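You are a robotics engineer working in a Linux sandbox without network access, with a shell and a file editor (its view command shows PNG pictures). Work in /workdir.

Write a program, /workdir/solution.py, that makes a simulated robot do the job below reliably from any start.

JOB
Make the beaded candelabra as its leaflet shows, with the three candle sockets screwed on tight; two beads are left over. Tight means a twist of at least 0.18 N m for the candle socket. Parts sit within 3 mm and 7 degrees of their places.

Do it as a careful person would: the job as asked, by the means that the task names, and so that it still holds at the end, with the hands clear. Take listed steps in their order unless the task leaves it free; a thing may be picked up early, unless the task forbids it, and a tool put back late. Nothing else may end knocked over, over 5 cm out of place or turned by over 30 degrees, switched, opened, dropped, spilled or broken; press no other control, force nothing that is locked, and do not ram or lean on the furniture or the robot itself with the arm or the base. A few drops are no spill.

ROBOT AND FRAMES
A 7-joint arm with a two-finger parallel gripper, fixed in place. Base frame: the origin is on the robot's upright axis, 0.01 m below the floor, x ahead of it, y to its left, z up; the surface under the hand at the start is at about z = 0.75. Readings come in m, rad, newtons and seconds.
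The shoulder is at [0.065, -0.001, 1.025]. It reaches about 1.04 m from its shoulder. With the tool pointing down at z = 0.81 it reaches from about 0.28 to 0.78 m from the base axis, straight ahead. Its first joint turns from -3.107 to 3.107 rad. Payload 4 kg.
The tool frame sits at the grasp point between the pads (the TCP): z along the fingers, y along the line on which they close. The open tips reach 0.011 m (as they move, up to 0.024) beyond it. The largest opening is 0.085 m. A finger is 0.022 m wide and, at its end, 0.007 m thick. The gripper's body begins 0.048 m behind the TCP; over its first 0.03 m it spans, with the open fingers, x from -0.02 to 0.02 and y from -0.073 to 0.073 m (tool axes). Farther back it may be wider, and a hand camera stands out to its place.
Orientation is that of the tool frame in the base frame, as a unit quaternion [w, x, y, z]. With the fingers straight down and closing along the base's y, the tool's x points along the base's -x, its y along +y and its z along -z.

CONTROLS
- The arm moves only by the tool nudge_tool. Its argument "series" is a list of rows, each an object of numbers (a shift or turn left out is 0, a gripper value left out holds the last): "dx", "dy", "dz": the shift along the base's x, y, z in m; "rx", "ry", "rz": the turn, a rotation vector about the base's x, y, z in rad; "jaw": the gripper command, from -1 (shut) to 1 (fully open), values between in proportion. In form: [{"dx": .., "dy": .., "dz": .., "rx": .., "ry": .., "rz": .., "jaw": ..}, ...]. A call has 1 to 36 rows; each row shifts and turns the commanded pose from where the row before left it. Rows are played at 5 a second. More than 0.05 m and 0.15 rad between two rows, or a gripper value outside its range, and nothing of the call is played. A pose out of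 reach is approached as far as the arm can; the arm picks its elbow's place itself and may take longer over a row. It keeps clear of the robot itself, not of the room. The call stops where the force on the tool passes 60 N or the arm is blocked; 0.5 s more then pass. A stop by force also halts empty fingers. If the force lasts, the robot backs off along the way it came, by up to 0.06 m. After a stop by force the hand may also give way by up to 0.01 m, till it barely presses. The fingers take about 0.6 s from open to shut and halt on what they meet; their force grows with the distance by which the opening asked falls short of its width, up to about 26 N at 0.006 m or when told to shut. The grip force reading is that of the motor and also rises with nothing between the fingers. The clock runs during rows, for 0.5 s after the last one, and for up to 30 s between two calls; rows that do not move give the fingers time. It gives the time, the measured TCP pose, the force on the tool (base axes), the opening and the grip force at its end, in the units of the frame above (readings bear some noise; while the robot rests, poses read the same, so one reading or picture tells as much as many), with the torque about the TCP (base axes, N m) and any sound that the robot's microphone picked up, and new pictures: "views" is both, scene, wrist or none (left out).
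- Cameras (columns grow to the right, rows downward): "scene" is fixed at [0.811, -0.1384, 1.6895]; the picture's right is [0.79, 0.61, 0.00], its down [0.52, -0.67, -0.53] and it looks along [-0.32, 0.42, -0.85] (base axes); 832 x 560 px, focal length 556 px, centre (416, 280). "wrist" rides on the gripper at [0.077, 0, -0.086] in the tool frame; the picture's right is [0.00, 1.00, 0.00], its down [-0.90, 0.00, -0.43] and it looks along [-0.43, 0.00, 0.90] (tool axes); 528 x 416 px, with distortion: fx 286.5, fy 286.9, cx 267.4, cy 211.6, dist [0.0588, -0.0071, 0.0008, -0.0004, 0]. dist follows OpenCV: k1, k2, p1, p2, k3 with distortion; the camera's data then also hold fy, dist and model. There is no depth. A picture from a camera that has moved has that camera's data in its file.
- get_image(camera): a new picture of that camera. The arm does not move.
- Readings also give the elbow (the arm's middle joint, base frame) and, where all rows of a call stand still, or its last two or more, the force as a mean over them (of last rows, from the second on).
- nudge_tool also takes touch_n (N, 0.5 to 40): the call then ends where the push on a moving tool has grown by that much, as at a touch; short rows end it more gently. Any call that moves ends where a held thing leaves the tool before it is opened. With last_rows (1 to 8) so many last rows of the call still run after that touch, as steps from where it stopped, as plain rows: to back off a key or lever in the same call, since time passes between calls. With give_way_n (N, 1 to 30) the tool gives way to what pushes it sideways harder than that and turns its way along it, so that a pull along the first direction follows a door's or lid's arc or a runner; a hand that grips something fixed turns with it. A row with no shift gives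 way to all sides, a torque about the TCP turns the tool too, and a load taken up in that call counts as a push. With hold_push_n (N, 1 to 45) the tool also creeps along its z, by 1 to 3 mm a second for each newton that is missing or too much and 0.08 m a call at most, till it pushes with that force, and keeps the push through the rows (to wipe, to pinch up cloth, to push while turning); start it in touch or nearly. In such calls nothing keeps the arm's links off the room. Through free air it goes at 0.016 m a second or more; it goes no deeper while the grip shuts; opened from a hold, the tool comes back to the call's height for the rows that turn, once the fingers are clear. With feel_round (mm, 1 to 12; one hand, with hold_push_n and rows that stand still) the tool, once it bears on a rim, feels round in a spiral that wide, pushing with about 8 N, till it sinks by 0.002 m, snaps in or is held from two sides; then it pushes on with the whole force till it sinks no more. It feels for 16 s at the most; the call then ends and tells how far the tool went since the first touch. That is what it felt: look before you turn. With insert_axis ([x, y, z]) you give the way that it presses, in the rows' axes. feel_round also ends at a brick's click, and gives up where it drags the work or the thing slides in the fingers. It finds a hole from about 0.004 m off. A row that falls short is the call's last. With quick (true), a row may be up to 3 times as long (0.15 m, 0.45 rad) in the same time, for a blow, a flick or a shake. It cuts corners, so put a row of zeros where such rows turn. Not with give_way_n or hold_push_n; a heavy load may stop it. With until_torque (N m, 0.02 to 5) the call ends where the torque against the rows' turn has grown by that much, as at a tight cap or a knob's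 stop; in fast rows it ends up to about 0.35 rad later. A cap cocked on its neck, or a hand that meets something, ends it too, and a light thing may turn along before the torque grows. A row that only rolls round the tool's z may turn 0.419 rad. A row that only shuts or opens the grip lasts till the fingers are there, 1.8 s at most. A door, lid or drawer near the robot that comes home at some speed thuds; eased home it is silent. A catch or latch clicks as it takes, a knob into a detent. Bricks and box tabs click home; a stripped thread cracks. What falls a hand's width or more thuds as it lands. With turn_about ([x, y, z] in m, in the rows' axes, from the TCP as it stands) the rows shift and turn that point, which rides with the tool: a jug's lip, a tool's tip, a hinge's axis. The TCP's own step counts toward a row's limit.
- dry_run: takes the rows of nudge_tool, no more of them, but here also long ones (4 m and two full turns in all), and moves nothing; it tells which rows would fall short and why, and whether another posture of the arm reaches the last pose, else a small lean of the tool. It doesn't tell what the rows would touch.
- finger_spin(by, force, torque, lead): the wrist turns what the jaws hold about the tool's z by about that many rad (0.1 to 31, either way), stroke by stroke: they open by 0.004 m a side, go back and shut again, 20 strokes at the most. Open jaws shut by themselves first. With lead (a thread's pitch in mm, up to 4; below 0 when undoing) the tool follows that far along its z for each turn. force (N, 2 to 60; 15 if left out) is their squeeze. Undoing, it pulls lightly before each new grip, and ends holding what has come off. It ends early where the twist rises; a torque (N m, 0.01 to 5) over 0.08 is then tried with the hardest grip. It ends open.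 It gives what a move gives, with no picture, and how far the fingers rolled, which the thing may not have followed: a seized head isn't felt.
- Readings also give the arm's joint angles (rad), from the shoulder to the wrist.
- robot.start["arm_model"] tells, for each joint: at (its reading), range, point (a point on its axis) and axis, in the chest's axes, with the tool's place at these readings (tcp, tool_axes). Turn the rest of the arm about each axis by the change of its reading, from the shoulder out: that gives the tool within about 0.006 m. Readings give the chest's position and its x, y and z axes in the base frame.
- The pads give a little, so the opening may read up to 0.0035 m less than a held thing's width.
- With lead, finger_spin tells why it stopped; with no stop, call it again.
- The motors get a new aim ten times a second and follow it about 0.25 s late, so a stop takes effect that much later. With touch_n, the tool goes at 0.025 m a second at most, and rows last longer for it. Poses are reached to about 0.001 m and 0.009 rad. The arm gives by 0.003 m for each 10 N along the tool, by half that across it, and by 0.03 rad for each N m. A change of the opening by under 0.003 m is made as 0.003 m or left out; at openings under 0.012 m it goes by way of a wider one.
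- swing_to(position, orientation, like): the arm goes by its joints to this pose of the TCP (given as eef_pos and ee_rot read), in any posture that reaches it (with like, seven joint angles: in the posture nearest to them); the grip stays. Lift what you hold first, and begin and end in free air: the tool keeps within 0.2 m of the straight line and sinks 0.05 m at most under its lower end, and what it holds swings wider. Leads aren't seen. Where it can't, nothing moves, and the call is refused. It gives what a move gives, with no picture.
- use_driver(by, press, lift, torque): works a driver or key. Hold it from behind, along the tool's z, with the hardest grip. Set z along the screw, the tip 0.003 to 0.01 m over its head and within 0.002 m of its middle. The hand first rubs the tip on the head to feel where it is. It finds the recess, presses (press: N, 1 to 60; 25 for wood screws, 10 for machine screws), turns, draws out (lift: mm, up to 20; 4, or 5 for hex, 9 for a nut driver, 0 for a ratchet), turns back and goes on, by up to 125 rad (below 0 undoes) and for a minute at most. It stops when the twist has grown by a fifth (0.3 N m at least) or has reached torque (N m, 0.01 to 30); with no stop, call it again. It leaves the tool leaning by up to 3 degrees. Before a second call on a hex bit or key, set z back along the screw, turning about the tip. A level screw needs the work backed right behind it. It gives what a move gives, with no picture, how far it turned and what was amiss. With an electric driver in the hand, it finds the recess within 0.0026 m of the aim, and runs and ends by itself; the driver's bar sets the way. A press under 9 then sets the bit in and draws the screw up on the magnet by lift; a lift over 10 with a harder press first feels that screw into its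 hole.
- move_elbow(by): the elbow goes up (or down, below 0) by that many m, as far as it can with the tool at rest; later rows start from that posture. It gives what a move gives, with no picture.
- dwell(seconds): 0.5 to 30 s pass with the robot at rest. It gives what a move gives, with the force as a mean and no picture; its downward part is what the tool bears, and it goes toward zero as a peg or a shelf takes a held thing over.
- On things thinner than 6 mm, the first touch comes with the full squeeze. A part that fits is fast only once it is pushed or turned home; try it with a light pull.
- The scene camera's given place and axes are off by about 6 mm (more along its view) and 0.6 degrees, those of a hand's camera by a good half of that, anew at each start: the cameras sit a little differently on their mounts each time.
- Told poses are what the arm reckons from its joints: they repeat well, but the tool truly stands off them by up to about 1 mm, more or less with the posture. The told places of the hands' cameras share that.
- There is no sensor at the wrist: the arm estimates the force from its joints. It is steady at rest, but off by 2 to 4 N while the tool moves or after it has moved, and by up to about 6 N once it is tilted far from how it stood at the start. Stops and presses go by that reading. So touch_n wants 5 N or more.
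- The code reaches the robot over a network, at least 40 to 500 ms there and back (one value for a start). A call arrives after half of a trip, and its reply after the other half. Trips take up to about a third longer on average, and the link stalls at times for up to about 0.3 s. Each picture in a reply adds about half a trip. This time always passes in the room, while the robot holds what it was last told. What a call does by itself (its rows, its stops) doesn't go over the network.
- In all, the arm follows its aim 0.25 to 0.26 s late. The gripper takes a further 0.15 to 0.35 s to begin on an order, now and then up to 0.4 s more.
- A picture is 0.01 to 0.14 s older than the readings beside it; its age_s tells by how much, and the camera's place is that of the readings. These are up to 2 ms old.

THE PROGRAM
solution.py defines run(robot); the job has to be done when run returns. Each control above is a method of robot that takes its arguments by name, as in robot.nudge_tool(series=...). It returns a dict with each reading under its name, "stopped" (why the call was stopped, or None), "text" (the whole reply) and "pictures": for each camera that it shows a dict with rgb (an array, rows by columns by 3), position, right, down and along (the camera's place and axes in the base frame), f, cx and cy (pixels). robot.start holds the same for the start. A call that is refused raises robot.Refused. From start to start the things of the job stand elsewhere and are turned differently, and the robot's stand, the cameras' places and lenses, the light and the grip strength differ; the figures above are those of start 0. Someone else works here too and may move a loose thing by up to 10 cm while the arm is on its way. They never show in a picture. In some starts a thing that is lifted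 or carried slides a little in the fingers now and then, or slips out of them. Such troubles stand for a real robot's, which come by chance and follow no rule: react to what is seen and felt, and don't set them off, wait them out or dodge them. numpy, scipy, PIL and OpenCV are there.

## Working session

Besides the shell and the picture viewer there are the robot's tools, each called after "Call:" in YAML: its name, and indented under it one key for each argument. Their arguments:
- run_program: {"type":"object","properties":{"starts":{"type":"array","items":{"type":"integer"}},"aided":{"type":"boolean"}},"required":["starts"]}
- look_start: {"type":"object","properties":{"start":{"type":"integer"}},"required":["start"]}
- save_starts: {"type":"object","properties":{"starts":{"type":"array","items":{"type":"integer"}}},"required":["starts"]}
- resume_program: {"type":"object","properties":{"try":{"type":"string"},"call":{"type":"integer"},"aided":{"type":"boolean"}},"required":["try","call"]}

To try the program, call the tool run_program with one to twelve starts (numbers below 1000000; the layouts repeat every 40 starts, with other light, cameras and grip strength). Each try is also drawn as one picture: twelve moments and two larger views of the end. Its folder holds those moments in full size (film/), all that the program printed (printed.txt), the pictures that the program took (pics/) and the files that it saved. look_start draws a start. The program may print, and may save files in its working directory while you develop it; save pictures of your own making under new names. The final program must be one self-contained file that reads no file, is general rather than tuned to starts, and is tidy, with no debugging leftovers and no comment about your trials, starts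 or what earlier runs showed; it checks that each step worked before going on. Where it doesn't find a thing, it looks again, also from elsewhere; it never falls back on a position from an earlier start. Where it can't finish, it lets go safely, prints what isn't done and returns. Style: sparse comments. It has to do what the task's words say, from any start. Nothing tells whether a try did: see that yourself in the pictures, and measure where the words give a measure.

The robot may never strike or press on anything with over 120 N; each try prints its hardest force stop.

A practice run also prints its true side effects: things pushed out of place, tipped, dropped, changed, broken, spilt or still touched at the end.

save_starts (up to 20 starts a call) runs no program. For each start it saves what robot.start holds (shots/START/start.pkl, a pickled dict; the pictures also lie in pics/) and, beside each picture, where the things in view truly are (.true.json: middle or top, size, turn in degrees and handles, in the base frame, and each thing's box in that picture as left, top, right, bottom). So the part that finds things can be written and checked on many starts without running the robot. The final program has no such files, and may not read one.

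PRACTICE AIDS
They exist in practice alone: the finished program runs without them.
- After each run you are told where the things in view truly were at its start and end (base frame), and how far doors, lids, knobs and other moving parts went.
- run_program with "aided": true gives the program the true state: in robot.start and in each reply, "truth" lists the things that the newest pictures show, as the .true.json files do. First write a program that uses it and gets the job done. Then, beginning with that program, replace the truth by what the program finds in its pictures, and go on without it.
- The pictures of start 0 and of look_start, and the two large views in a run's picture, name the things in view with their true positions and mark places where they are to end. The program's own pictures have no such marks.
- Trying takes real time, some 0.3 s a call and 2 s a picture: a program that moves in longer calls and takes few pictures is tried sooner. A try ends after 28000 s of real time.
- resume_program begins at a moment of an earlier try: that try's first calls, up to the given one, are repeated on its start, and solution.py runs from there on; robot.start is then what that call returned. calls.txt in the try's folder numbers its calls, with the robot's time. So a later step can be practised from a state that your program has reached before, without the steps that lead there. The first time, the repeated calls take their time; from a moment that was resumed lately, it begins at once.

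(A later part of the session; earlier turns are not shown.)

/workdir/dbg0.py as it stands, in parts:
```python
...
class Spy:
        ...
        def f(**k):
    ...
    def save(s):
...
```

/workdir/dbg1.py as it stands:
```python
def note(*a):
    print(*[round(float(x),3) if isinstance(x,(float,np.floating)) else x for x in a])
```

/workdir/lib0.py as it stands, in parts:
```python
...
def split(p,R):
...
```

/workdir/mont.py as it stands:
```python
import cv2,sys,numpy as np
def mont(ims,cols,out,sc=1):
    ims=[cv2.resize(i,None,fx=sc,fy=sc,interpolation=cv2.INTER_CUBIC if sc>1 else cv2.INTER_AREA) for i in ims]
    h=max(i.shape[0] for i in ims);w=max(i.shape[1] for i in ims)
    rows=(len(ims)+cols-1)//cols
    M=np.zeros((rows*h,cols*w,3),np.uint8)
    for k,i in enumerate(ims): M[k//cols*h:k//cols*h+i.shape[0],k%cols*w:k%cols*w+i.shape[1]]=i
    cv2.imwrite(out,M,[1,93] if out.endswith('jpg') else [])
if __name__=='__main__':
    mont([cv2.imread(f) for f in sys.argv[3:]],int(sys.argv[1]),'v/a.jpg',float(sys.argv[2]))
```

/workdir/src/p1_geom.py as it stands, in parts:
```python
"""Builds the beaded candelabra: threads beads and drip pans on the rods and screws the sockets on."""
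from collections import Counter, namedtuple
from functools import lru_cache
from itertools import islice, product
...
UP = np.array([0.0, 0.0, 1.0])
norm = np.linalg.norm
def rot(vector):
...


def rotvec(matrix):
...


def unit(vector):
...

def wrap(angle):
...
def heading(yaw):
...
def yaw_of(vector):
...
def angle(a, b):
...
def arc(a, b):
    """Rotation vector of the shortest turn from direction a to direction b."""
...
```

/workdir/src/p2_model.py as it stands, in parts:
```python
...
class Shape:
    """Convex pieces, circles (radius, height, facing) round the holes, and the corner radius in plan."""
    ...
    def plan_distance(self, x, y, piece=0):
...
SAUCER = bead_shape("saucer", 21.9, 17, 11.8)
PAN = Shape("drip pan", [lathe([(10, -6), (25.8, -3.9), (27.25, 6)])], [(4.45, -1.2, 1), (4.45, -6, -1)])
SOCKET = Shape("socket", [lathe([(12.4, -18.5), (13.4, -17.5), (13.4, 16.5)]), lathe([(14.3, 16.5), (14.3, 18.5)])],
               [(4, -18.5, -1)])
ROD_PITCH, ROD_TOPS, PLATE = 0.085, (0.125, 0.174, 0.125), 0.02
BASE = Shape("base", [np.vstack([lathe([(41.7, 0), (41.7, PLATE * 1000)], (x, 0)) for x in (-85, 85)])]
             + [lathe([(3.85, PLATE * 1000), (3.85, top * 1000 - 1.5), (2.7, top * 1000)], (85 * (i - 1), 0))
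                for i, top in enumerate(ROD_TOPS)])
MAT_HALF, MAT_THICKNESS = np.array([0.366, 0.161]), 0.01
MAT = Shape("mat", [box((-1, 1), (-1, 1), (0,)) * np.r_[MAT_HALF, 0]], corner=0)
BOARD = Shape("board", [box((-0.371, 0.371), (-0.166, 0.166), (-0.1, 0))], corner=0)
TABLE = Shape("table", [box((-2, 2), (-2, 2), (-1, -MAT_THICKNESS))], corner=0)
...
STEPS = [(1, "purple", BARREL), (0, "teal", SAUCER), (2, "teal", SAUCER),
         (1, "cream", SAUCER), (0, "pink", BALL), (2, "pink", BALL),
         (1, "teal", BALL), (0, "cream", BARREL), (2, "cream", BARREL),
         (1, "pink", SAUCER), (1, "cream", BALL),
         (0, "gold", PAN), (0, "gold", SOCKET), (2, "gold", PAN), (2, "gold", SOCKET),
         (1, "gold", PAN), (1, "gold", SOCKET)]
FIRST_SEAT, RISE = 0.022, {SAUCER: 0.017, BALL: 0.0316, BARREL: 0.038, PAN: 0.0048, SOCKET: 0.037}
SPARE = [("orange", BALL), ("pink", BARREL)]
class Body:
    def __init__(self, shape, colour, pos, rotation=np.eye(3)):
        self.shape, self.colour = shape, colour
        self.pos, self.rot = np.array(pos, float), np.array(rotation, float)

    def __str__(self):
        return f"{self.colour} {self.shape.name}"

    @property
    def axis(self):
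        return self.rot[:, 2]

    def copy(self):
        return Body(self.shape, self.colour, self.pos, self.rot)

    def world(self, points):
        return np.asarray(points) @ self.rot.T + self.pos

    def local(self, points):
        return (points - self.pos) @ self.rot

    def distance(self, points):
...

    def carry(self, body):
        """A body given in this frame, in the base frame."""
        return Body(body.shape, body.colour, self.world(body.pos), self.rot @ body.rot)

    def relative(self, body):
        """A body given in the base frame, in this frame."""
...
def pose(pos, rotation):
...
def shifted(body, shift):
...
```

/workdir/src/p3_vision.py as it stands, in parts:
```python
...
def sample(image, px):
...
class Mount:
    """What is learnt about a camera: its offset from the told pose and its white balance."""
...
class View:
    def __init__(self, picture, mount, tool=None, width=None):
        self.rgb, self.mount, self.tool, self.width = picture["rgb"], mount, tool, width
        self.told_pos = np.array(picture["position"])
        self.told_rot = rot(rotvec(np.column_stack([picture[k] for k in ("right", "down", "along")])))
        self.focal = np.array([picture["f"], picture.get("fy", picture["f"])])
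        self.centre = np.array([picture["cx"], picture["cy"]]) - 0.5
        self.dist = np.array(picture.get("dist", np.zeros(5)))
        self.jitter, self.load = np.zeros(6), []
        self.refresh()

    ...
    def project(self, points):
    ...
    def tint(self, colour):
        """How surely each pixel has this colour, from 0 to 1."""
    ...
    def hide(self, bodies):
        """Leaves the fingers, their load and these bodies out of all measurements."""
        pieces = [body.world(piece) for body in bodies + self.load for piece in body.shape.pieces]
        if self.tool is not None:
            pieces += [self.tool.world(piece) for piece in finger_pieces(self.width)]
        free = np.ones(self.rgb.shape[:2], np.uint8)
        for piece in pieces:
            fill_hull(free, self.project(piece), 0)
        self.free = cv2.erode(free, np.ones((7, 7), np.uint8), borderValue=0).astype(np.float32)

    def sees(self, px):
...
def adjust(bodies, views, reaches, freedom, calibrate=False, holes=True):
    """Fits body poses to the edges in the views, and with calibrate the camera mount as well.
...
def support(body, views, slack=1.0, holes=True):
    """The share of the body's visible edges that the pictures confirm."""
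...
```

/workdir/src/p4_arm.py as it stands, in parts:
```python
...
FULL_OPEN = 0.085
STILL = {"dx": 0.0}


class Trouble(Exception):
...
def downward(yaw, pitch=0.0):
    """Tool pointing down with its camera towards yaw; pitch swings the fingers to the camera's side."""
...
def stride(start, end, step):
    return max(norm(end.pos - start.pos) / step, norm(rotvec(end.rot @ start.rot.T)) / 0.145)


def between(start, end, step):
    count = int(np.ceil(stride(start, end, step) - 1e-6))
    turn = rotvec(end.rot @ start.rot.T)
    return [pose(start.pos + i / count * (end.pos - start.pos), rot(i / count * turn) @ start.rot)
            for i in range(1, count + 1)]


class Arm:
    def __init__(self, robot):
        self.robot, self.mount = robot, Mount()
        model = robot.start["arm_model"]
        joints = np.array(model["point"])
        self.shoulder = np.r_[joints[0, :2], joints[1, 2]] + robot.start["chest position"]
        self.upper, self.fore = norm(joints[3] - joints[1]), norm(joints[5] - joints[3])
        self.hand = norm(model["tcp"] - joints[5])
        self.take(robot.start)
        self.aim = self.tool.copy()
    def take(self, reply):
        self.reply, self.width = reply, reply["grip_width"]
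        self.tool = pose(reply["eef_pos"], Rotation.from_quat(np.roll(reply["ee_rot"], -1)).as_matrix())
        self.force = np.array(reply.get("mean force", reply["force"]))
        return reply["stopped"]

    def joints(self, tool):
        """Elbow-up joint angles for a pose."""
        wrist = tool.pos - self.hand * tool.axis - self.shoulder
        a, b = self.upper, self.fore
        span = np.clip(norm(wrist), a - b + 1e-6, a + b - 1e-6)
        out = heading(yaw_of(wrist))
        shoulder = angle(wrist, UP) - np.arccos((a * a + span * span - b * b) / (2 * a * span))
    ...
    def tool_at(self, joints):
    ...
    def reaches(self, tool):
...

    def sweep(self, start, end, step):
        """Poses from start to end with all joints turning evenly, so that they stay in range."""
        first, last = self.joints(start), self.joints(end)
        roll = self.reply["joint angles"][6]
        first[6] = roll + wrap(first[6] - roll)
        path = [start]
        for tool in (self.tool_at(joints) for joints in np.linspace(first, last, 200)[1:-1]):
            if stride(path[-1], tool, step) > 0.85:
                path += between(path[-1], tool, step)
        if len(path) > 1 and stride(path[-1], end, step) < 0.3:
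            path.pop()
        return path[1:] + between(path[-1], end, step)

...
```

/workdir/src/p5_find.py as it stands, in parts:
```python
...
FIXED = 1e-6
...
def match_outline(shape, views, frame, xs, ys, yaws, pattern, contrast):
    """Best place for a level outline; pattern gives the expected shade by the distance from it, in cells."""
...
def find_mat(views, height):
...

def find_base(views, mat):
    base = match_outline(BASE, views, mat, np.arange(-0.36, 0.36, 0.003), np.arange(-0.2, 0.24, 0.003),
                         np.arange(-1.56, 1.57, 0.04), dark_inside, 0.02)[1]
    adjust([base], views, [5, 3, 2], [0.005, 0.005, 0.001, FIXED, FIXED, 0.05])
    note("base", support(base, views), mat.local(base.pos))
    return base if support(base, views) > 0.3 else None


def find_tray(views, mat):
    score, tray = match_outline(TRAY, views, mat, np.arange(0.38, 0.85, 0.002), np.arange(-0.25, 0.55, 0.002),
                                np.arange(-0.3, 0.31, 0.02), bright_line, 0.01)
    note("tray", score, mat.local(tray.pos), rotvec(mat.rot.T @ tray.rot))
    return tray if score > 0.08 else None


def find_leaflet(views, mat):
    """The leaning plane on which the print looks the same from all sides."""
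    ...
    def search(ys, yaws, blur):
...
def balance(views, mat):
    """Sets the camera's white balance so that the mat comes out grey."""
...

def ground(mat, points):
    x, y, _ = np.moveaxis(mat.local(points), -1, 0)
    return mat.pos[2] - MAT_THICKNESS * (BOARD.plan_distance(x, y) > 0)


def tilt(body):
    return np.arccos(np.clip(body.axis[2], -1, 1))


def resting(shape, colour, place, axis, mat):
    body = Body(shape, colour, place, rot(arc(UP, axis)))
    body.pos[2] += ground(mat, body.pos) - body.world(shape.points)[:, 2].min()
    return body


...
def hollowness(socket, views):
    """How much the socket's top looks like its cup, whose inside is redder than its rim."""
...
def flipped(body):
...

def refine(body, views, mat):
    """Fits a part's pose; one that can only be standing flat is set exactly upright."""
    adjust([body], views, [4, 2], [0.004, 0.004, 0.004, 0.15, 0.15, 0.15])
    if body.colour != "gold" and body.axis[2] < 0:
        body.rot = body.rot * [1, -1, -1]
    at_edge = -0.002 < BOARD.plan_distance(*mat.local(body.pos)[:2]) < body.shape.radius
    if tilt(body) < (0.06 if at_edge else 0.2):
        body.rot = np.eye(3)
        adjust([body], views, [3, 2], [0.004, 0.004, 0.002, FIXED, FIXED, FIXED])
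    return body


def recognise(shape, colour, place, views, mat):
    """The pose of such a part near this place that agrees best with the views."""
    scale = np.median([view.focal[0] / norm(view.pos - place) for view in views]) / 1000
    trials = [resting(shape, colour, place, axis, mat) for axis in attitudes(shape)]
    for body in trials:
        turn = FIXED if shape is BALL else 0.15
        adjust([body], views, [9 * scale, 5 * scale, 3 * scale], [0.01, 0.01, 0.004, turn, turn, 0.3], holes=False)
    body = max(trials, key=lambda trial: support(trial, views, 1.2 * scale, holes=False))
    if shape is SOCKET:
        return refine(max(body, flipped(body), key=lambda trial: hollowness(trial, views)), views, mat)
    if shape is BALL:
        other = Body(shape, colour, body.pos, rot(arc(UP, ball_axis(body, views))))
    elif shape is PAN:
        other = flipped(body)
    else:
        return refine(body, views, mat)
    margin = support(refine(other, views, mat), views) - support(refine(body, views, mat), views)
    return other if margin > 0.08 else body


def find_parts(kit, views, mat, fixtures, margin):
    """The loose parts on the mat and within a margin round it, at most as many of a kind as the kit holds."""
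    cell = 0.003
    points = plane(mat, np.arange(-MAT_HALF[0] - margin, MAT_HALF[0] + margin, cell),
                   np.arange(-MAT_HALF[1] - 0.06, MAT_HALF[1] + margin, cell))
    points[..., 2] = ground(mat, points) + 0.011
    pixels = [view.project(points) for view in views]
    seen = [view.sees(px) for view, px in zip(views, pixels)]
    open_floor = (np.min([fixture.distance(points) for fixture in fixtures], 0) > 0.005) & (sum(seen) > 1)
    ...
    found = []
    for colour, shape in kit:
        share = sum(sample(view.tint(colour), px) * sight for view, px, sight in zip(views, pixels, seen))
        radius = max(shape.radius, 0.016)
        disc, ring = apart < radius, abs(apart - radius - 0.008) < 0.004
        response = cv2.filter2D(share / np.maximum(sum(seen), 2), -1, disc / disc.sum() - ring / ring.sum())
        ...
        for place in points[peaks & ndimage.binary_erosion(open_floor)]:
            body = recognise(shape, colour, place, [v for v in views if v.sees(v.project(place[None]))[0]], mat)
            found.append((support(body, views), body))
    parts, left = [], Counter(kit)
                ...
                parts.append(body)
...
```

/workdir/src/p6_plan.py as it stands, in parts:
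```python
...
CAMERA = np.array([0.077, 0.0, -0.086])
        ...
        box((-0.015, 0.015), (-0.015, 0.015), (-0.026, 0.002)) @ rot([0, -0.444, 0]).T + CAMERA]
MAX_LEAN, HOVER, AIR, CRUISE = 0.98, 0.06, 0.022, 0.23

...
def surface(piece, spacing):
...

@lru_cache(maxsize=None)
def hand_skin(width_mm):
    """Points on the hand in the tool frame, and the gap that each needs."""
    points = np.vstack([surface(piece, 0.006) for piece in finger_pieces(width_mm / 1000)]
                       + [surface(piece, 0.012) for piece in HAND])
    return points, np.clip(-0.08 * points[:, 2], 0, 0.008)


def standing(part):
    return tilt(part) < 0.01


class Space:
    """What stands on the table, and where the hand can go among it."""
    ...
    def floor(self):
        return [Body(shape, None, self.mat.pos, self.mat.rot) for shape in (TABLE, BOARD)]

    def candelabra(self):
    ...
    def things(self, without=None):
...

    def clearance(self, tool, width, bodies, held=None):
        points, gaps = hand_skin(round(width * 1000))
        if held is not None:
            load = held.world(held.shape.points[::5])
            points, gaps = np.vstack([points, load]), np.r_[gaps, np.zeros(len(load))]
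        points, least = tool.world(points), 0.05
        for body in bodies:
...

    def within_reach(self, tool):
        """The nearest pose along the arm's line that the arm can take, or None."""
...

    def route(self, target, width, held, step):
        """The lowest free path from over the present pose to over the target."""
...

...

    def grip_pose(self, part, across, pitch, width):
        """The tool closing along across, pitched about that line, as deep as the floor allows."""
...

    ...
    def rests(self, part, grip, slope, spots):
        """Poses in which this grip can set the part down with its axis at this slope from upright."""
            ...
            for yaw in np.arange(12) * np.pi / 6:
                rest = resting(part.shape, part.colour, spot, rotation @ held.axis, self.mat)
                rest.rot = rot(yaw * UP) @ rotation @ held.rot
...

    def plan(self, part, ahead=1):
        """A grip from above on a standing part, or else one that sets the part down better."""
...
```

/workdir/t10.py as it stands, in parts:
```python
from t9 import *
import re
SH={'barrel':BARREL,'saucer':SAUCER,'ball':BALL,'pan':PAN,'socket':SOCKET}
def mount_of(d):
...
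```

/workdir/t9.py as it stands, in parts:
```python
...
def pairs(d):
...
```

```bash
cd /workdir && git init -q 2>/dev/null; git add src *.py 2>/dev/null; git -c user.name=a -c user.email=a@b commit -qm "first end to end" 2>/dev/null; cp -r src src_v1; python - <<'E'
def sub(f,*pairs):
    s=open(f).read()
    for a,b in zip(pairs[::2],pairs[1::2]):
        assert a in s,(f,a); s=s.replace(a,b)
    open(f,'w').write(s)
def span(f,a,b,new):
    s=open(f).read(); i=s.index(a); j=s.index(b,i) if b else len(s); open(f,'w').write(s[:i]+new+s[j:])
open('ed.py','w').write('''def sub(f,*pairs):
    s=open(f).read()
    for a,b in zip(pairs[::2],pairs[1::2]):
        assert a in s,(f,a); s=s.replace(a,b)
    open(f,'w').write(s)
def span(f,a,b,new):
    s=open(f).read(); i=s.index(a); j=s.index(b,i) if b else len(s); open(f,'w').write(s[:i]+new+s[j:])
P1,P2,P3,P4,P5,P6,P7=['/workdir/src/'+n+'.py' for n in 'p1_geom p2_model p3_vision p4_arm p5_find p6_plan p7_job'.split()]
''')
from ed import *
sub(P1,'from collections import','import re\nfrom collections import','from functools','from contextlib import suppress\nfrom functools')
sub(P2,'''MAT_HALF, MAT_THICKNESS =''','''FOOT = Shape("foot", BASE.pieces[:1])
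MAT_HALF, MAT_THICKNESS =''','''    @property
    def axis(self):''','''    @property
    def kind(self):
        return self.colour, self.shape

    @property
    def axis(self):''','''    def carry(self, body):''','''    def plan_distance(self, points):
        return self.shape.plan_distance(*np.moveaxis(self.local(points), -1, 0)[:2])

    def carry(self, body):''')

span(P4,'def between(','class Arm:','''def between(start, end, step):
    count = int(np.ceil(stride(start, end, step) - 1e-6))
    turn = rotvec(end.rot @ start.rot.T)
    return [pose(start.pos + i / count * (end.pos - start.pos), rot(i / count * turn) @ start.rot)
            for i in range(1, count + 1)]


def paced(poses, step):
    """Evenly spaced poses along the way through these, one for each row of a move."""
    fine = poses[:1] + [tool for a, b in zip(poses, poses[1:]) for tool in between(a, b, step, 0.05)]
    covered = np.cumsum([0] + [stride(a, b, step) for a, b in zip(fine, fine[1:])])
    marks = np.linspace(0, covered[-1], int(covered[-1] / 0.95) + 2)[1:-1]
    return [fine[i] for i in np.searchsorted(covered, marks)] + poses[-1:]


''')
sub(P4,'''def between(start, end, step):
    count = int(np.ceil(stride(start, end, step) - 1e-6))
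''','''def between(start, end, count):
''','between(a, b, step, 0.05)]','between(a, b, int(20 * stride(a, b, step)) + 1)]',
'''    fine = poses[:1] + [tool for a, b in zip(poses, poses[1:]) for tool in between(a, b, int(20 * stride(a, b, step)) + 1)]
''','''    fine = poses[:1]
    for tool in poses[1:]:
        fine += between(fine[-1], tool, int(20 * stride(fine[-1], tool, step)) + 1)
''',''') / 0.145)''',''') / 0.149)''',
'''        self.force = np.array(reply.get("mean force", reply["force"]))
        return reply["stopped"]
''','''        return reply["stopped"]

    def call(self, control, **options):
        try:
            return self.take(getattr(self.robot, control)(**options))
        except self.robot.Refused as refusal:
            raise Trouble(str(refusal)) from None
''','STILL = {"dx": 0.0}\n','')
span(P4,'    def sweep(',None,'''    def sweep(self, start, end, count):
        """Poses from start to end with all joints turning evenly, so that they stay in range."""
        first, last = self.joints(start), self.joints(end)
        roll = self.reply["joint angles"][6]
        first[6] = roll + wrap(first[6] - roll)
        return [start] + [self.tool_at(joints) for joints in np.linspace(first, last, count)[1:-1]] + [end]

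    def follow(self, path, **options):
        """Plays one row for each pose; gives the reason if the robot stopped on the way."""
        start = self.aim
        rows = [dict(zip(("dx", "dy", "dz", "rx", "ry", "rz"),
                         np.r_[b.pos - a.pos, rotvec(b.rot @ a.rot.T)].round(7).tolist()))
                for a, b in zip([start] + path, path)]
        stopped = self.call("nudge_tool", series=rows, **options)
        self.aim = path[-1]
        if stopped and "on the row's line" in stopped:
            way = unit(self.aim.pos - start.pos)
            self.aim = shifted(self.aim, way * ((self.tool.pos - self.aim.pos) @ way))
        elif stopped or stride(self.tool, self.aim, 0.02) > 0.4:
            self.aim = self.tool
            return stopped or "the arm fell short"
        return stopped

    def move(self, *targets, step=0.045):
        path = paced([self.aim, *targets], step)
        for chunk in np.array_split(path, len(path) // 26 + 1):
            stopped = self.follow(list(chunk))
            if stopped:
                raise Trouble(stopped)
            self.raise_elbow()

    def feel(self, target, step, touch=6):
        """Moves straight on until the target or a touch; tells whether it touched."""
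        count = min(int(stride(self.aim, target, step)) + 1, 36)
        stopped = self.follow(between(self.aim, target, count), touch_n=touch)
        if stopped and "force" not in stopped:
            raise Trouble(stopped)
        return bool(stopped)

    def rise_to(self, height, step=0.02):
        if height > self.aim.pos[2]:
            self.move(shifted(self.aim, (height - self.aim.pos[2]) * UP), step=step)

    def corrected(self, target):
        """The aim that makes up for most of the arm's present sag."""
        turn = rot(0.6 * rotvec(self.aim.rot @ self.tool.rot.T))
        return pose(target.pos + 0.8 * (self.aim.pos - self.tool.pos), turn @ target.rot)

    def raise_elbow(self):
        top = self.shoulder[2] + self.upper * np.cos(self.joints(self.tool)[1])
        if self.reply["elbow"][2] < top - 0.012:
            stopped = self.call("move_elbow", by=0.2)
            if stopped:
                self.aim = self.tool
                raise Trouble(stopped)

    def unwind(self):
        """Goes back to the usual posture where the arm has left it; the tool must be in free air."""
        usual = self.joints(self.aim)
        if self.reaches(self.aim) and np.abs(usual - self.reply["joint angles"]).max() > 1:
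            quaternion = np.roll(Rotation.from_matrix(self.aim.rot).as_quat(), 1)
            with suppress(Trouble):
                self.call("swing_to", position=self.aim.pos.tolist(), orientation=quaternion.tolist(),
                          like=usual.tolist())
                self.aim = self.tool

    def grip(self, opening):
        self.call("nudge_tool", series=[{"jaw": float(np.clip(2 * opening / FULL_OPEN - 1, -1, 1))}])

    def spin(self, **options):
        stopped = self.call("finger_spin", **options)
        self.aim = self.tool
        return stopped

    def view(self):
        self.call("nudge_tool", series=[{"dx": 0.0}], views="wrist")
        return View(self.reply["pictures"]["wrist"], self.mount, self.tool, self.width)


''')

span(P5,'def ground(','def tilt(','''def ground(floor, points):
    """Height of the highest level surface under the points."""
    return np.max([(level.pos[2] + level.shape.points[:, 2].max()) * (level.plan_distance(points) < 0)
                   for level in floor], 0)


''')
sub(P5,'def resting(shape, colour, place, axis, mat):','def resting(shape, colour, place, axis, floor):','ground(mat, ','ground(floor, ',
'def refine(body, views, mat):','def refine(body, views, floor):',
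'''-0.002 < BOARD.plan_distance(*mat.local(body.pos)[:2]) < body.shape.radius''','''any(-0.002 < level.plan_distance(body.pos) < body.shape.radius for level in floor)''',
'def recognise(shape, colour, place, views, mat):','def recognise(shape, colour, place, views, floor):','place, axis, mat) for','place, axis, floor) for',
'hollowness(trial, views)), views, mat)','hollowness(trial, views)), views, floor)','refine(body, views, mat)','refine(body, views, floor)','refine(other, views, mat)','refine(other, views, floor)',
'def find_parts(kit, views, mat, fixtures, margin):','def find_parts(kit, views, mat, floor, fixtures, margin):','[0]], mat)','[0]], floor)')
open(P5,'a').write('''def presence(part, view):
    """How much of the part's place shows its colour; 1 where the view can't tell."""
    px = view.project(part.world(0.7 * part.shape.points[::7]))
    if norm(view.pos - part.pos) > 0.3 or not view.sees(px).all():
        return 1.0
    return sample(view.tint("gleam" if part.colour == "gold" else part.colour), px).mean()


def seat_gap(seat, top, views):
    """How far above its seat such a part is seen on the rod, or None if it isn't there."""
    trials = [shifted(seat, gap * UP) for gap in np.arange(0, top - seat.pos[2] + seat.shape.height / 2, 0.005)]
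    for part in trials:
        adjust([part], views, [4, 2], [1e-4, 1e-4, 0.003, FIXED, FIXED, FIXED], holes=False)
    scores = [support(part, views, 1.5, holes=False) for part in trials]
    note("gap", seat, max(scores), (trials[np.argmax(scores)].pos - seat.pos) * 1000)
    return trials[np.argmax(scores)].pos[2] - seat.pos[2] if max(scores) > 0.55 else None


def sits_true(held, view):
    """Whether a part still lies in the fingers as it was taken."""
    part = view.tool.carry(held)
    aside = unit(np.cross(part.pos - view.pos, view.tool.rot[:, 1]))
    freedom = np.diag(np.repeat([1e-4, 0.05], 3) ** 2)
    freedom[:3, :3] += 0.003 ** 2 * np.outer(aside, aside)
    adjust([part], [view], [5, 3, 2], freedom)
    now = view.tool.relative(part)
    note("in hand", (now.pos - held.pos) * 1000, angle(now.axis, held.axis), support(part, [view], 1.5))
    return norm(now.pos - held.pos) < 0.0015 and angle(now.axis, held.axis) < 0.11 and support(part, [view], 1.5) > 0.35


''')

sub(P6,'''def standing(part):''','''@lru_cache(maxsize=None)
def skin(shape):
    return np.vstack([surface(piece, 0.004) for piece in shape.pieces])


def cells(points):
    """Indices of the points in a height map of 4 mm cells round the robot."""
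    return tuple(np.moveaxis(np.clip(points[..., :2] / 0.004 + 400, 0, 799).astype(int), -1, 0))


def standing(part):''','''        return [Body(shape, None, self.mat.pos, self.mat.rot) for shape in (TABLE, BOARD)]
''','''        levels = (TABLE, self.mat), (BOARD, self.mat), (FOOT, self.base)
        return [Body(shape, None, frame.pos, frame.rot) for shape, frame in levels if frame]
''','rotation @ held.axis, self.mat)','rotation @ held.axis, self.floor())',
'MAX_LEAN, HOVER, AIR, CRUISE = 0.98, 0.06, 0.022, 0.23','MAX_LEAN, HOVER, AIR, SKIM, CRUISE = 0.98, 0.06, 0.022, 0.014, 0.23',
'def clearance(self, tool, width, bodies, held=None):','def clearance(self, tool, width, bodies):','''        if held is not None:
            load = held.world(held.shape.points[::5])
            points, gaps = np.vstack([points, load]), np.r_[gaps, np.zeros(len(load))]
''','')
span(P6,'    def route(','    def grip_pose(','''    def route(self, target, width):
        """A free path for the empty hand, from over the present pose to over the target."""
        start, bodies = self.arm.aim, self.floor() + self.things()
        far = norm((target.pos - start.pos)[:2]) > 0.15
        for height in self.mat.pos[2] + np.arange(CRUISE if far else 0.05, 0.42, 0.03):
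            ends = [shifted(end, max(height - end.pos[2], 0) * UP) for end in (start, target)]
            across = self.arm.sweep(*(self.within_reach(end) or end for end in ends), 30)
            if all(self.clearance(tool, width, bodies) > AIR for tool in across):
                return across
        raise Trouble("there is no free way for the hand")

    def relief(self):
        """The lowest safe height over each spot of the table."""
        heights = np.full((800, 800), self.mat.pos[2])
        for body in self.things():
            points = body.world(skin(body.shape))
            np.maximum.at(heights, cells(points), points[:, 2])
        return cv2.dilate(heights, cv2.getStructuringElement(cv2.MORPH_ELLIPSE, (9, 9))) + SKIM

    def haul(self, target, held):
        """A path for a held part that stays low over the mat and away from the table's edge."""
        relief, turns = self.relief(), self.arm.sweep(self.arm.aim, target, 50)
        hand = hand_skin(round(self.arm.width * 1000))[0]
        points = np.vstack([hand[hand[:, 2] > -0.24], held.world(skin(held.shape)[::3])]) - held.pos
        clouds = np.array([points @ tool.rot.T for tool in turns])
        swung = np.array([tool.world(held.pos) for tool in turns])
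        line, phase = np.linspace(swung[0], swung[-1], 50), np.linspace(0, np.pi, 50)[:, None]
        side = np.cross(UP, line[-1] - line[0])
        options = []
        for track in [swung] + [line + side * (bow * np.sin(phase) + wave * np.sin(2 * phase))
                                for bow, wave in product(np.linspace(-0.6, 0.6, 13), np.linspace(-0.24, 0.24, 5))]:
            track = track * [1, 1, 0]
            needed = np.max(relief[cells(clouds + track[:, None])] - clouds[..., 2], axis=1)
            track[:, 2] = ndimage.grey_closing(ndimage.maximum_filter(needed, 3), 5)
            path = [pose(place - tool.rot @ held.pos, tool.rot) for place, tool in zip(track, turns)]
            way = self.mat.local(np.vstack([line[0], track, line[-1]]))
            risk = way[:, 2] * (1 + ((way[:, 1] - 0.04) / 0.09) ** 2)
            cost = (risk[1:] + risk[:-1]) @ norm(np.diff(way, axis=0), axis=1)
            options.append((cost + sum(not self.arm.reaches(tool) for tool in path[2::5]), path))
        return min(options, key=lambda option: option[0])[1] + [target]

    def outlook(self, point, ray, asides=(0,)):
        """A pose from which the camera sees the point closely, as nearly along the ray as can be."""
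        options = []
        for yaw, pitch, distance, aside in product(np.arange(16) * np.pi / 8, (-0.5, -0.25, 0, 0.4, 0.7, 0.95),
                                                   (HOVER, 0.1, 0.15, 0.22), asides):
            rotation = downward(yaw_of(-ray) + yaw, pitch)
            tool = pose(point + rotation @ [aside, 0, -distance - 0.015], rotation)
            cost = angle(point - tool.world(CAMERA), ray) + 3 * distance + 0.1 * abs(pitch)
            options.append((cost, tool))
        bodies, screens = self.floor() + self.things(), self.furniture + self.candelabra()
        for _, tool in sorted(options, key=lambda option: option[0]):
            if self.arm.reaches(tool) and self.clearance(tool, self.arm.width, bodies) > 0.012:
                eye = tool.world(CAMERA)
                sight = np.linspace(point + 0.04 * unit(eye - point), eye, 30)
                if all(screen.distance(sight).min() > 0.008 for screen in screens):
                    return tool
        raise Trouble("there is no place to look from")

''')
E
cat > src/p7_job.py <<'E'
# ---------------------------------------------------------------- the job

TABLE_HEIGHT, THREAD_PITCH, TIGHT, SEATED, ATTEMPTS = 0.75, 1.25, 0.35, 0.003, 8
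PALM = 0.043

# offsets in mm, in the tool's x and y, at which a bore is tried on its rod
SEARCH = [(0, 0), (1.1, 0), (-1.1, 0), (0, 1.1), (0, -1.1), (2.2, 0), (-2.2, 0)]

# tool poses over the mat: x, y, z, yaw and pitch; the first three face the leaflet
TOUR = [(-0.24, 0.0, 0.3, -0.35, 0.7), (0.0, 0.0, 0.3, 0.0, 0.7), (0.24, 0.0, 0.3, 0.25, 0.7),
        (0.34, 0.0, 0.26, -1.2, 0.65), (0.35, -0.07, 0.28, -1.3, 0.2), (0.24, -0.17, 0.25, -2.7, 0.0),
        (0.12, 0.06, 0.29, 0.2, 0.2), (-0.17, -0.07, 0.28, -1.3, 0.2), (-0.25, 0.06, 0.23, -0.4, 0.0),
        (-0.42, -0.01, 0.23, 1.2, 0.0), (-0.32, -0.1, 0.27, 2.5, 0.0), (0.17, -0.01, 0.26, 1.1, 0.0)]


class Impossible(Exception):
    pass


class Job:
    def __init__(self, robot):
        self.robot, self.arm, self.space = robot, Arm(robot), None
        self.held, self.origin, self.grip = None, None, None
        self.todo, self.spares, self.slips = list(STEPS), {}, 0

    # ---- moving about

    def travel(self, target):
        arm = self.arm
        across = self.space.route(target, arm.width)
        if across[-1].pos[2] > self.space.mat.pos[2] + CRUISE - 0.01:
            arm.move(*across)
            if self.space.clearance(arm.aim, arm.width, self.space.things()) > 0.045:
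                arm.unwind()
            across = []
        if across or stride(arm.aim, target, 0.01) > 0.1:
            arm.move(*across, target)

    def open_to(self, opening):
        if abs(self.arm.width - opening) > 0.002:
            self.arm.grip(opening)

    def view(self):
        view = self.arm.view()
        view.hide(self.space.candelabra()[1:])
        return view

    def look_from(self, tool):
        self.travel(tool)
        return self.view()

    def back_off(self):
        self.arm.move(shifted(self.arm.aim, -HOVER * self.arm.aim.axis), step=0.016)

    def rod_tip(self, rod):
        return self.space.base.world([ROD_PITCH * (rod - 1), 0, ROD_TOPS[rod]])

    def rod_yaw(self, rod):
        """A turn of the hand that keeps both its fingers and its camera off the other rods."""
        bearing, square = yaw_of(self.rod_tip(rod) - self.arm.shoulder), yaw_of(self.space.base.rot[:, 0])
        return min(square + np.pi / 4 + np.arange(4) * np.pi / 2, key=lambda yaw: abs(wrap(yaw - bearing)))

    # ---- getting to know the table

    def locate_mat(self):
        arm = self.arm
        views = [View(self.robot.start["pictures"]["scene"], Mount()), arm.view()]
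        arm.rise_to(TABLE_HEIGHT + 0.36)
        for bearing in (0.6, 0.0, -0.6, 1.2, None):
            mat = find_mat(views, TABLE_HEIGHT)
            if mat:
                self.space = Space(arm, mat)
                return
            if bearing is not None:
                arm.move(pose(0.48 * heading(bearing) + arm.aim.pos * UP, downward(bearing, 0.5)))
                views.append(arm.view())
        raise Impossible("the mat is not to be seen")

    def tour(self, round_number):
        mat, views = self.space.mat, []
        sway = np.sin(2.4 * round_number)
        for x, y, z, yaw, pitch in TOUR:
            place = mat.world([x * (1 + 0.4 * abs(sway)), y - 0.03 * abs(sway), z])
            tool = self.space.within_reach(pose(place, downward(yaw_of(mat.rot[:, 1]) + yaw + 0.3 * sway, pitch)))
            if tool:
                self.travel(tool)
                self.open_to(FULL_OPEN)
                views.append(self.arm.view())
        return views

    def learn_table(self, views):
        space, mat = self.space, self.space.mat
        balance(views, mat)
        level = [0.02, 0.02, 0.02, FIXED, FIXED, 0.05]
        adjust([mat], views, [16, 8, 4], level)
        adjust([mat], views, [6, 4, 2], level, calibrate=True)
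        space.furniture = [thing for thing in (find_leaflet(views[:3], mat), find_tray(views, mat)) if thing]

    def calibrate(self, views):
        space = self.space
        for view in views:
            view.hide([])
        beads = [part for part in space.loose if standing(part) and part.colour != "gold"]
        adjust(beads + [space.base, space.mat], views, [3, 2, 2], [0.003] * 3 + [FIXED, FIXED, 0.02], calibrate=True)
        space.mat.pos[2] = np.median([bead.pos[2] - bead.shape.height / 2 for bead in beads] + [space.base.pos[2]])
        note("calibrated", self.arm.mount.offset * 1000, space.mat.pos, space.base.pos)

    def survey(self):
        """Looks the table over, from other places each time, until all parts are found.

        Gives how far above its seat the next part is, if it is on its rod already."""
        space, views, gap = self.space, [], None
        first = space.base is None
        for round_number in range(3):
            views = self.tour(round_number) + views[:len(TOUR)]
            if first:
                self.learn_table(views)
            base = find_base(views, space.mat, space.built)
            if base is None:
                continue
            space.base = base
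            gap = self.gap_in(views) if self.todo else None
            kit = Counter([step[1:] for step in self.todo[gap is not None:]] + SPARE)
            for view in views:
                view.hide(space.candelabra()[1:])
            space.loose = find_parts(kit, views, space.mat, space.floor(), space.furniture + space.candelabra(),
                                     0.12 + 0.1 * round_number)
            if first:
                self.calibrate(views)
            if len(space.loose) == sum(kit.values()) and not (first and len(space.furniture) < 2):
                break
        if base is None:
            raise Impossible("the base is not to be seen")
        if not self.slips:
            self.spares = {part.kind: part.copy() for part in space.loose if part.kind in SPARE and standing(part)}
        self.sight_rods()
        return gap

    def sight_rods(self):
        """Measures the base from over each rod, with the hand turned both ways so that its errors cancel."""
        space, views = self.space, []
        for side, rod in zip((1, 1, 1, -1, -1, -1), (2, 1, 0, 0, 1, 2)):
            place = self.rod_tip(rod) + (ROD_TOPS[1] - ROD_TOPS[rod] + 0.065) * UP
            tool = space.within_reach(pose(place, downward(self.rod_yaw(1) + side * np.pi / 2)))
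            views += [self.look_from(tool)] if tool else []
        before = space.base.copy()
        adjust([space.base], views, [6, 3, 2], [0.003, 0.003, 0.001, FIXED, FIXED, 0.02])
        note("sighted", (space.base.pos - before.pos) * 1000, [round(support(space.base, [v]), 2) for v in views])
        if not views or support(space.base, views) < 0.4:
            raise Trouble("the base is no longer where it was")

    # ---- picking

    def inspect(self, part):
        """Takes a close look at both ends of a part that doesn't stand upright."""
        side = heading(yaw_of(part.axis))
        views = [self.look_from(self.space.outlook(part.pos, unit(end * side - UP))) for end in (1, -1)]
        self.confirm(part, views)
        return views

    def confirm(self, part, views):
        """Brings the part's pose up to date, and makes sure that it and its neighbours are still there."""
        seen = recognise(part.shape, part.colour, part.pos, views, self.space.floor())
        note("confirm", part, (seen.pos - part.pos) * 1000, seen.axis, [round(support(seen, [v], 1.5), 2) for v in views])
        if min(support(seen, views, 1.5), support(seen, views[-1:], 1.5)) < 0.3:
            raise Trouble(f"the {part} is no longer where it was")
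        if part.colour != "gold" and not standing(seen) and seen.axis @ part.axis < 0:
            seen = flipped(seen)
        part.pos, part.rot = seen.pos, seen.rot
        for other in self.space.loose:
            if presence(other, views[-1]) < 0.3: note("presence", other, presence(other, views[-1]))
            if other is not part and presence(other, views[-1]) < 0.05:
                raise Trouble(f"the {other} is no longer where it was")

    def close_on(self, part, tool, width):
        arm = self.arm
        arm.move(shifted(tool, -0.04 * tool.axis), step=0.012)
        if arm.feel(arm.corrected(tool), 0.005, touch=8) and norm(arm.tool.pos - tool.pos) > 0.002:
            raise Trouble(f"the fingers met something on the way to the {part}")
        opening = arm.width
        arm.grip(0)
        if abs(arm.width - width + 0.001) > 0.004:
            arm.grip(opening)
            raise Trouble(f"the fingers did not close on the {part}")

    def pick(self, part, grip, views):
        """Checks the part's place from above the grip and takes it; False if it needs a new plan."""
        arm, planned = self.arm, part.copy()
        hover = shifted(grip.tool, -HOVER * grip.tool.axis)
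        if not views:
            views = [self.look_from(self.space.outlook(part.pos, (part.pos - hover.world(CAMERA)) * [-1, -1, 1]))]
        self.open_to(min(grip.opening, arm.width))
        self.travel(hover)
        self.open_to(grip.opening)
        self.confirm(part, views + [self.view()])
        shift = part.pos - planned.pos
        if norm(shift) > 0.004 or angle(part.axis, planned.axis) > 0.15:
            return False
        self.close_on(part, shifted(grip.tool, shift * [1, 1, 0.5]), grip.width)
        if grip.rest is None:
            before = part.copy()
            adjust([part], [self.view()], [6, 3, 2], [0.002, 0.002, FIXED, FIXED, FIXED, FIXED])
            note("closed", (arm.tool.local(part.pos)) * 1000, arm.tool.local(before.pos) * 1000)
        self.held, self.origin, self.grip = arm.tool.relative(part), part, grip._replace(tool=arm.tool)
        self.held.pos[1] = 0
        self.space.loose.remove(part)
        return True

    def carry(self, target, *onward):
        self.arm.move(*self.space.haul(target, self.held), *onward, step=0.018)

    def set_down(self, rest):
        arm = self.arm
        tool = rest.carry(self.held.relative(pose(np.zeros(3), np.eye(3))))
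        self.carry(shifted(tool, SKIM * UP))
        arm.feel(arm.corrected(shifted(tool, -0.001 * UP)), 0.002)
        arm.grip(self.grip.opening)
        self.held = None
        if tilt(rest) < 0.1 or rest.shape in (PAN, SAUCER):
            rest = resting(rest.shape, rest.colour, rest.pos, UP, self.space.floor())
        self.space.loose.append(rest)
        self.back_off()
        return rest

    def fetch(self, kind):
        """Ends holding such a part from above, with its bore along the tool."""
        space = self.space
        parts = sorted((part for part in space.loose if part.kind == kind), key=lambda part: norm(part.pos[:2]))
        if not parts:
            raise Impossible(f"no {kind[0]} {kind[1].name} is to be seen")
        part = next((part for part in parts[:-1] if space.plan(part)), parts[-1])
        for _ in range(8):
            views = [] if standing(part) else self.inspect(part)
            grip = space.plan(part)
            if grip is None:
                raise Trouble(f"the {part} cannot be reached")
            note("plan", part, space.mat.local(part.pos), grip.tool.axis, grip.opening, grip.rest and (space.mat.local(grip.rest.pos), round(tilt(grip.rest), 2)))
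            if self.pick(part, grip, views):
                if grip.rest is None:
                    return
                part = self.set_down(grip.rest)
        raise Trouble(f"the {part} would not stand upright")

    def free_hand(self):
        """Puts back whatever is held and lifts the hand clear."""
        arm = self.arm
        if self.held:
            arm.grip(0)
            if arm.width > self.grip.width - 0.006:
                self.set_down(self.origin)
            else:
                self.held, self.slips = None, self.slips + 1
                arm.grip(0.02)
        arm.rise_to(min(arm.aim.pos[2] + HOVER, self.space.mat.pos[2] + CRUISE + 0.02))

    # ---- building

    def seat(self):
        """The place of the next part, in the base's frame."""
        rod, colour, shape = self.todo[0]
        x = ROD_PITCH * (rod - 1)
        foot = FIRST_SEAT + sum(RISE[part.shape] for part in self.space.built if part.pos[0] == x)
        return Body(shape, colour, [x, 0, foot + shape.height / 2])

    def gap_in(self, views):
        space, seat = self.space, self.seat()
        for view in views:
            view.hide([space.base.carry(part) for part in space.built
                       if part.shape is PAN or part.pos[0] != seat.pos[0]])
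        return seat_gap(space.base.carry(seat), self.rod_tip(self.todo[0][0])[2], views)

    def check_seat(self):
        """Makes sure that the next part has come down to its place, looking from the sides if need be."""
        space = self.space
        part, across = space.base.carry(self.seat()), space.base.rot[:, 1]
        for turn in (None, 0.0, 0.9, -0.9):
            if turn is not None:
                self.open_to(FULL_OPEN)
                self.travel(space.outlook(part.pos, rot(turn * UP) @ -unit(1.2 * across + UP), (0, 0.04, 0.08)))
            gap = self.gap_in([self.arm.view()])
            if gap is not None and abs(gap) < SEATED:
                return
        raise Trouble(f"the {part} is not in its place")

    def over_rod(self, rod, gap):
        """The tool pose that holds the part upright with the mouth of its bore this far over the rod."""
        rotation = downward(self.rod_yaw(rod))
        rotation = rot(arc(rotation @ self.held.axis, UP)) @ rotation
        mouth = self.held.world([0, 0, -self.held.shape.height / 2])
        return pose(self.rod_tip(rod) + gap * UP - rotation @ mouth, rotation)

    def check_aim(self, rod, strict):
        """Makes sure that neither the held part nor the base has shifted."""
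        view, base = self.arm.view(), self.space.base.copy()
        if self.arm.width < self.grip.width - 0.006 or (strict and not sits_true(self.held, view)):
            raise Trouble(f"the {self.held} has slid in the fingers")
        view.hide(self.space.candelabra()[1:] + [view.tool.carry(self.held)])
        adjust([base], [view], [6, 3, 2], [0.003, 0.003, FIXED, FIXED, FIXED, 0.02])
        shift = base.world(self.space.base.local(self.rod_tip(rod))) - self.rod_tip(rod)
        note("rod", shift * 1000, support(base, [view], 1.5))
        if norm(shift) > 0.004 or support(base, [view], 1.5) < 0.3:
            raise Trouble("the base is no longer where it was")

    def enter(self, rod):
        """Brings the bore onto the rod, trying round about where it meets the tip."""
        arm, level = self.arm, self.over_rod(rod, 0)
        for dx, dy in SEARCH:
            arm.move(arm.corrected(shifted(level, level.rot @ [dx, dy, -3] / 1000)), step=0.007)
            err = level.local(arm.tool.pos) * 1000
            touched = arm.feel(shifted(arm.aim, -0.012 * UP), 0.0016)
            note("enter", (dx, dy), touched, err, (level.pos[2] - arm.tool.pos[2]) * 1000)
            if arm.tool.pos[2] < level.pos[2] - 0.0035:
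                return
            arm.rise_to(level.pos[2] + 0.012, step=0.005)
        raise Trouble(f"the {self.held} would not go on its rod")

    def take_on_rod(self, rod, gap):
        """Grips the next part where it has stuck on its rod."""
        part = shifted(self.space.base.carry(self.seat()), gap * UP)
        tool = pose(part.pos + 0.015 * UP, downward(self.rod_yaw(rod)))
        if tool.pos[2] < self.rod_tip(rod)[2] - PALM:
            raise Trouble(f"the {part} is stuck out of the fingers' reach")
        self.travel(pose(self.rod_tip(rod) + 0.07 * UP, tool.rot))
        self.open_to(2 * part.shape.radius + 0.012)
        self.close_on(part, tool, 2 * part.shape.radius)
        if part.shape is SOCKET and gap > SEATED:
            self.arm.spin(by=-12, lead=-THREAD_PITCH, torque=2 * TIGHT)
            self.arm.grip(0)
            self.arm.feel(shifted(self.arm.aim, -0.012 * UP), 0.0016)

    def slide_on(self, rod, shape, way):
        """Leads a part down its rod as far as the palm allows, and lets it go."""
        arm = self.arm
        lowest = max(arm.tool.pos[2] - way + 0.001, self.rod_tip(rod)[2] - PALM)
        for touch in (8, 12):
            if arm.tool.pos[2] > lowest + 0.003:
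                arm.feel(shifted(arm.aim, (lowest - arm.tool.pos[2]) * UP), 0.005, touch)
        arm.grip(2 * shape.radius + 0.011)
        self.held = None

    def screw_on(self):
        self.held = None
        for _ in range(4):
            stopped = self.arm.spin(by=20, lead=THREAD_PITCH, torque=TIGHT) or ""
            reached = re.search(r"([\d.]+) N m", stopped)
            if "rose to the torque" in stopped or (reached and float(reached[1]) > 0.75 * TIGHT):
                return
        raise Trouble("the socket does not come tight")

    def mount_next(self, attempt):
        rod, colour, shape = self.todo[0]
        gap = self.survey() if attempt else None
        if gap is None:
            self.fetch((colour, shape))
            self.carry(self.over_rod(rod, 0.03), self.over_rod(rod, 0.015))
            self.check_aim(rod, strict=attempt < 3)
            self.enter(rod)
            gap = (self.arm.tool.world(self.held.pos) - self.space.base.world(self.seat().pos))[2]
        elif shape is SOCKET or gap > SEATED:
            self.take_on_rod(rod, gap)
        else:
            return
        if shape is SOCKET:
            self.screw_on()
        else:
            self.slide_on(rod, shape, gap)
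        self.arm.rise_to(self.rod_tip(rod)[2] + 0.08)
        self.check_seat()

    def restore_spares(self, attempt):
        """Stands a left-over bead back in its place if a falling part has upset it."""
        space = self.space
        if attempt:
            self.survey()
        for part in list(space.loose):
            home = self.spares.get(part.kind)
            if home and (tilt(part) > 0.4 or norm(part.pos - home.pos) > 0.04):
                self.fetch(part.kind)
                rest = self.set_down(next(space.rests(self.origin, self.grip, 0, [home.pos]), self.origin))
                self.inspect(rest)
                if not standing(rest):
                    raise Trouble(f"the {rest} fell over")

    def persist(self, step):
        for attempt in range(ATTEMPTS):
            try:
                if attempt:
                    self.free_hand()
                return step(attempt)
            except Trouble as trouble:
                print(f"Trying again: {trouble}")
        raise Impossible("a step failed again and again")

    def build(self):
        self.locate_mat()
        self.persist(lambda attempt: self.survey())
        while self.todo:
            note("=====", self.todo[0][0], self.seat())
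            self.persist(self.mount_next)
            self.space.built.append(self.seat())
            self.todo.pop(0)
        self.persist(self.restore_spares)

    def stand_clear(self):
        arm = self.arm
        with suppress(Trouble):
            self.free_hand()
        with suppress(Trouble):
            if self.held:
                arm.feel(shifted(arm.aim, (self.space.mat.pos[2] - arm.aim.pos[2]) * UP), 0.005)
                arm.grip(self.grip.opening)
            arm.rise_to(self.space.mat.pos[2] + CRUISE + 0.04)


def run(robot):
    job = Job(robot)
    try:
        job.build()
        print("The candelabra is built and its three sockets are tight.")
    except (Impossible, Trouble) as reason:
        left = [f"{colour} {shape.name} on rod {rod + 1}" for rod, colour, shape in job.todo]
        print(f"Stopped: {reason}. Not done: {', '.join(left) or 'putting a left-over bead back'}.")
    if job.space:
        job.stand_clear()


E
python - <<'E'
from ed import *
sub(P3,'''        self.jitter, self.load = np.zeros(6), []
''','''        self.jitter = np.zeros(6)
''','"""Leaves the fingers, their load and these bodies out','"""Leaves the fingers and these bodies out','bodies + self.load for','bodies for')
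span(P5,'def find_base(','def find_tray(','''def find_base(views, mat, built):
    base = match_outline(BASE, views, mat, np.arange(-0.36, 0.36, 0.003), np.arange(-0.2, 0.24, 0.003),
                         np.arange(-1.56, 1.57, 0.04), dark_inside, 0.02)[1]
    for view in views:
        view.hide([base.carry(part) for part in built])
    adjust([base], views, [5, 3, 2], [0.005, 0.005, 0.001, FIXED, FIXED, 0.05])
    note("base", support(base, views), mat.local(base.pos))
    return base if support(base, views) > 0.3 else None


''')
E
cat > exp3.py <<'E'
main=run
def run(r):
    robot=Spy(r)
    try: main(robot)
    except Exception as e:
        import traceback; print(traceback.format_exc())
    finally: robot.save()
E
cat > t4.py <<'E'
from dev import *
import dev
class R: pass
def world(d,n=12):
    st,V=load(d); R.start=st; job=Job(R); job.arm.mount=V[0].mount
    job.space=Space(job.arm,find_mat([View(st['pictures']['scene'],Mount()),V[0]],.75))
    k=2 if norm(V[1].tool.pos-V[0].tool.pos)<.01 else 1
    job.tour=lambda r:V[k:k+n] if r==0 else []; job.sight_rods=lambda:0
    job.survey(); return job
E
cat > t11.py <<'E'
from t4 import *
job=world('runs/011_start0'); sp=job.space; arm=job.arm; print(len(sp.loose))
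ims=[]
def plot(path,held):
    im=np.full((230,400,3),255,'u1'); f=lambda p:(sp.mat.local(p)[...,:2]*[500,-500]+[200,100])
    cv2.rectangle(im,(17,20),(383,180),(150,150,150))
    for b in sp.things(): cv2.polylines(im,[cv2.convexHull(f(b.world(b.shape.points)).astype('i4'))],True,(0,0,0) if b.kind not in SPARE else (0,120,255))
    P=np.array([t.world(held.pos) for t in path]); h=P[:,2]-sp.mat.pos[2]-held.shape.height/2
    for i,(p,z) in enumerate(zip(f(P),h)):
        c=(int(255-z*1200),0,int(z*1200)); cv2.circle(im,tuple(p.astype(int).tolist()),2,c,-1); cv2.circle(im,(10+6*i,int(228-z*220)),1,c,-1)
    ims.append(im)
while job.todo:
    rod,c,s=job.todo[0]; p=min((p for p in sp.loose if p.kind==(c,s)),key=lambda p:norm(p.pos[:2]))
    while True:
        g=sp.plan(p); sp.loose.remove(p); job.held=g.tool.relative(p); arm.aim=g.tool; arm.width=g.width; arm.reply=dict(arm.reply); arm.reply['joint angles']=arm.joints(g.tool)
        T=job.over_rod(rod,.03) if g.rest is None else shifted(g.rest.carry(p.relative(g.tool)),SKIM*UP)
        t=time.time(); path=paced([arm.aim]+sp.haul(T,job.held),.018); t=time.time()-t
        cl=[min(sp.clearance(x,g.width,sp.things()),min(b.distance(x.carry(job.held).world(s.points)).min() for b in sp.things())) for x in path]
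        print(p,len(path),round(t,1),round(min(cl[2:]),3),sum(not arm.reaches(x) for x in path),max(stride(a,b,.05) for a,b in zip(path,path[1:])).round(3)); plot(path,job.held)
        if g.rest is None: break
        p=g.rest if tilt(g.rest)>.1 else resting(s,c,g.rest.pos,UP,sp.floor()); sp.loose.append(p)
    sp.built.append(job.seat()); job.todo.pop(0)
ims+=[ims[0]*0]*(-len(ims)%4)
cv2.imwrite('v/a.png',np.vstack([np.hstack(ims[i:i+4]) for i in range(0,len(ims),4)]))
E
python t11.py
```

```text
mat 0.587 [0.528 0.336 0.75 ]
leaflet 0.458 [-0.0693  0.2212 -0.01  ] 0.14
tray 0.374 [ 0.544  0.206 -0.   ] [0. 0. 0.]
base 0.53 [0.0058 0.0449 0.0009]
gap purple barrel 0.0 [0. 0. 0.]
    gold socket 0.942 [ 0.0802 -0.0937  0.014 ] [-0.7707 -0.6371  0.0118] 3
    gold socket 0.933 [0.2938 0.1456 0.014 ] [0.7502 0.6603 0.0344] 2
    gold socket 0.93 [ 0.2823 -0.015   0.0139] [-0.7953 -0.6059  0.0223] 1
    gold drip pan 0.752 [ 0.2117 -0.0854  0.0057] [-0.1065 -0.1946  0.9751] 1
calibrated [-1.4616 -1.0985  0.2061 -3.5428 -0.9368  5.2668] [0.5292 0.333  0.7597] [0.5581 0.3675 0.7602]
19
purple barrel 30 0.8 0.014 0 0.354
teal saucer 21 0.3 0.014 0 0.953
teal saucer 36 0.3 0.008 0 0.347
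cream saucer 32 0.3 0.014 0 0.733
pink ball 23 0.2 0.014 0 0.348
pink ball 25 0.3 0.01 0 0.339
teal ball 25 0.3 0.014 0 0.805
cream barrel 21 0.3 0.014 0 0.942
cream barrel 38 0.3 0.008 0 0.347
pink saucer 26 0.3 0.014 0 0.336
cream ball 22 0.3 0.014 0 0.348
gold drip pan 9 0.3 0.05 0 0.932
gold drip pan 27 0.3 0.008 0 0.453
gold socket 9 0.2 0.05 0 0.931
gold socket 22 0.3 0.01 0 0.957
gold socket 20 0.2 0.014 0 0.344
gold drip pan 27 0.3 0.014 0 0.415
gold socket 30 0.3 0.05 0 0.948
gold socket 20 0.3 0.014 0 0.726
gold drip pan 43 0.2 0.01 6 0.349
gold drip pan 27 0.3 0.014 0 0.784
gold socket 16 0.3 0.03 0 0.947
gold socket 21 0.3 0.05 0 0.982
gold socket 26 0.3 0.014 0 0.612
```

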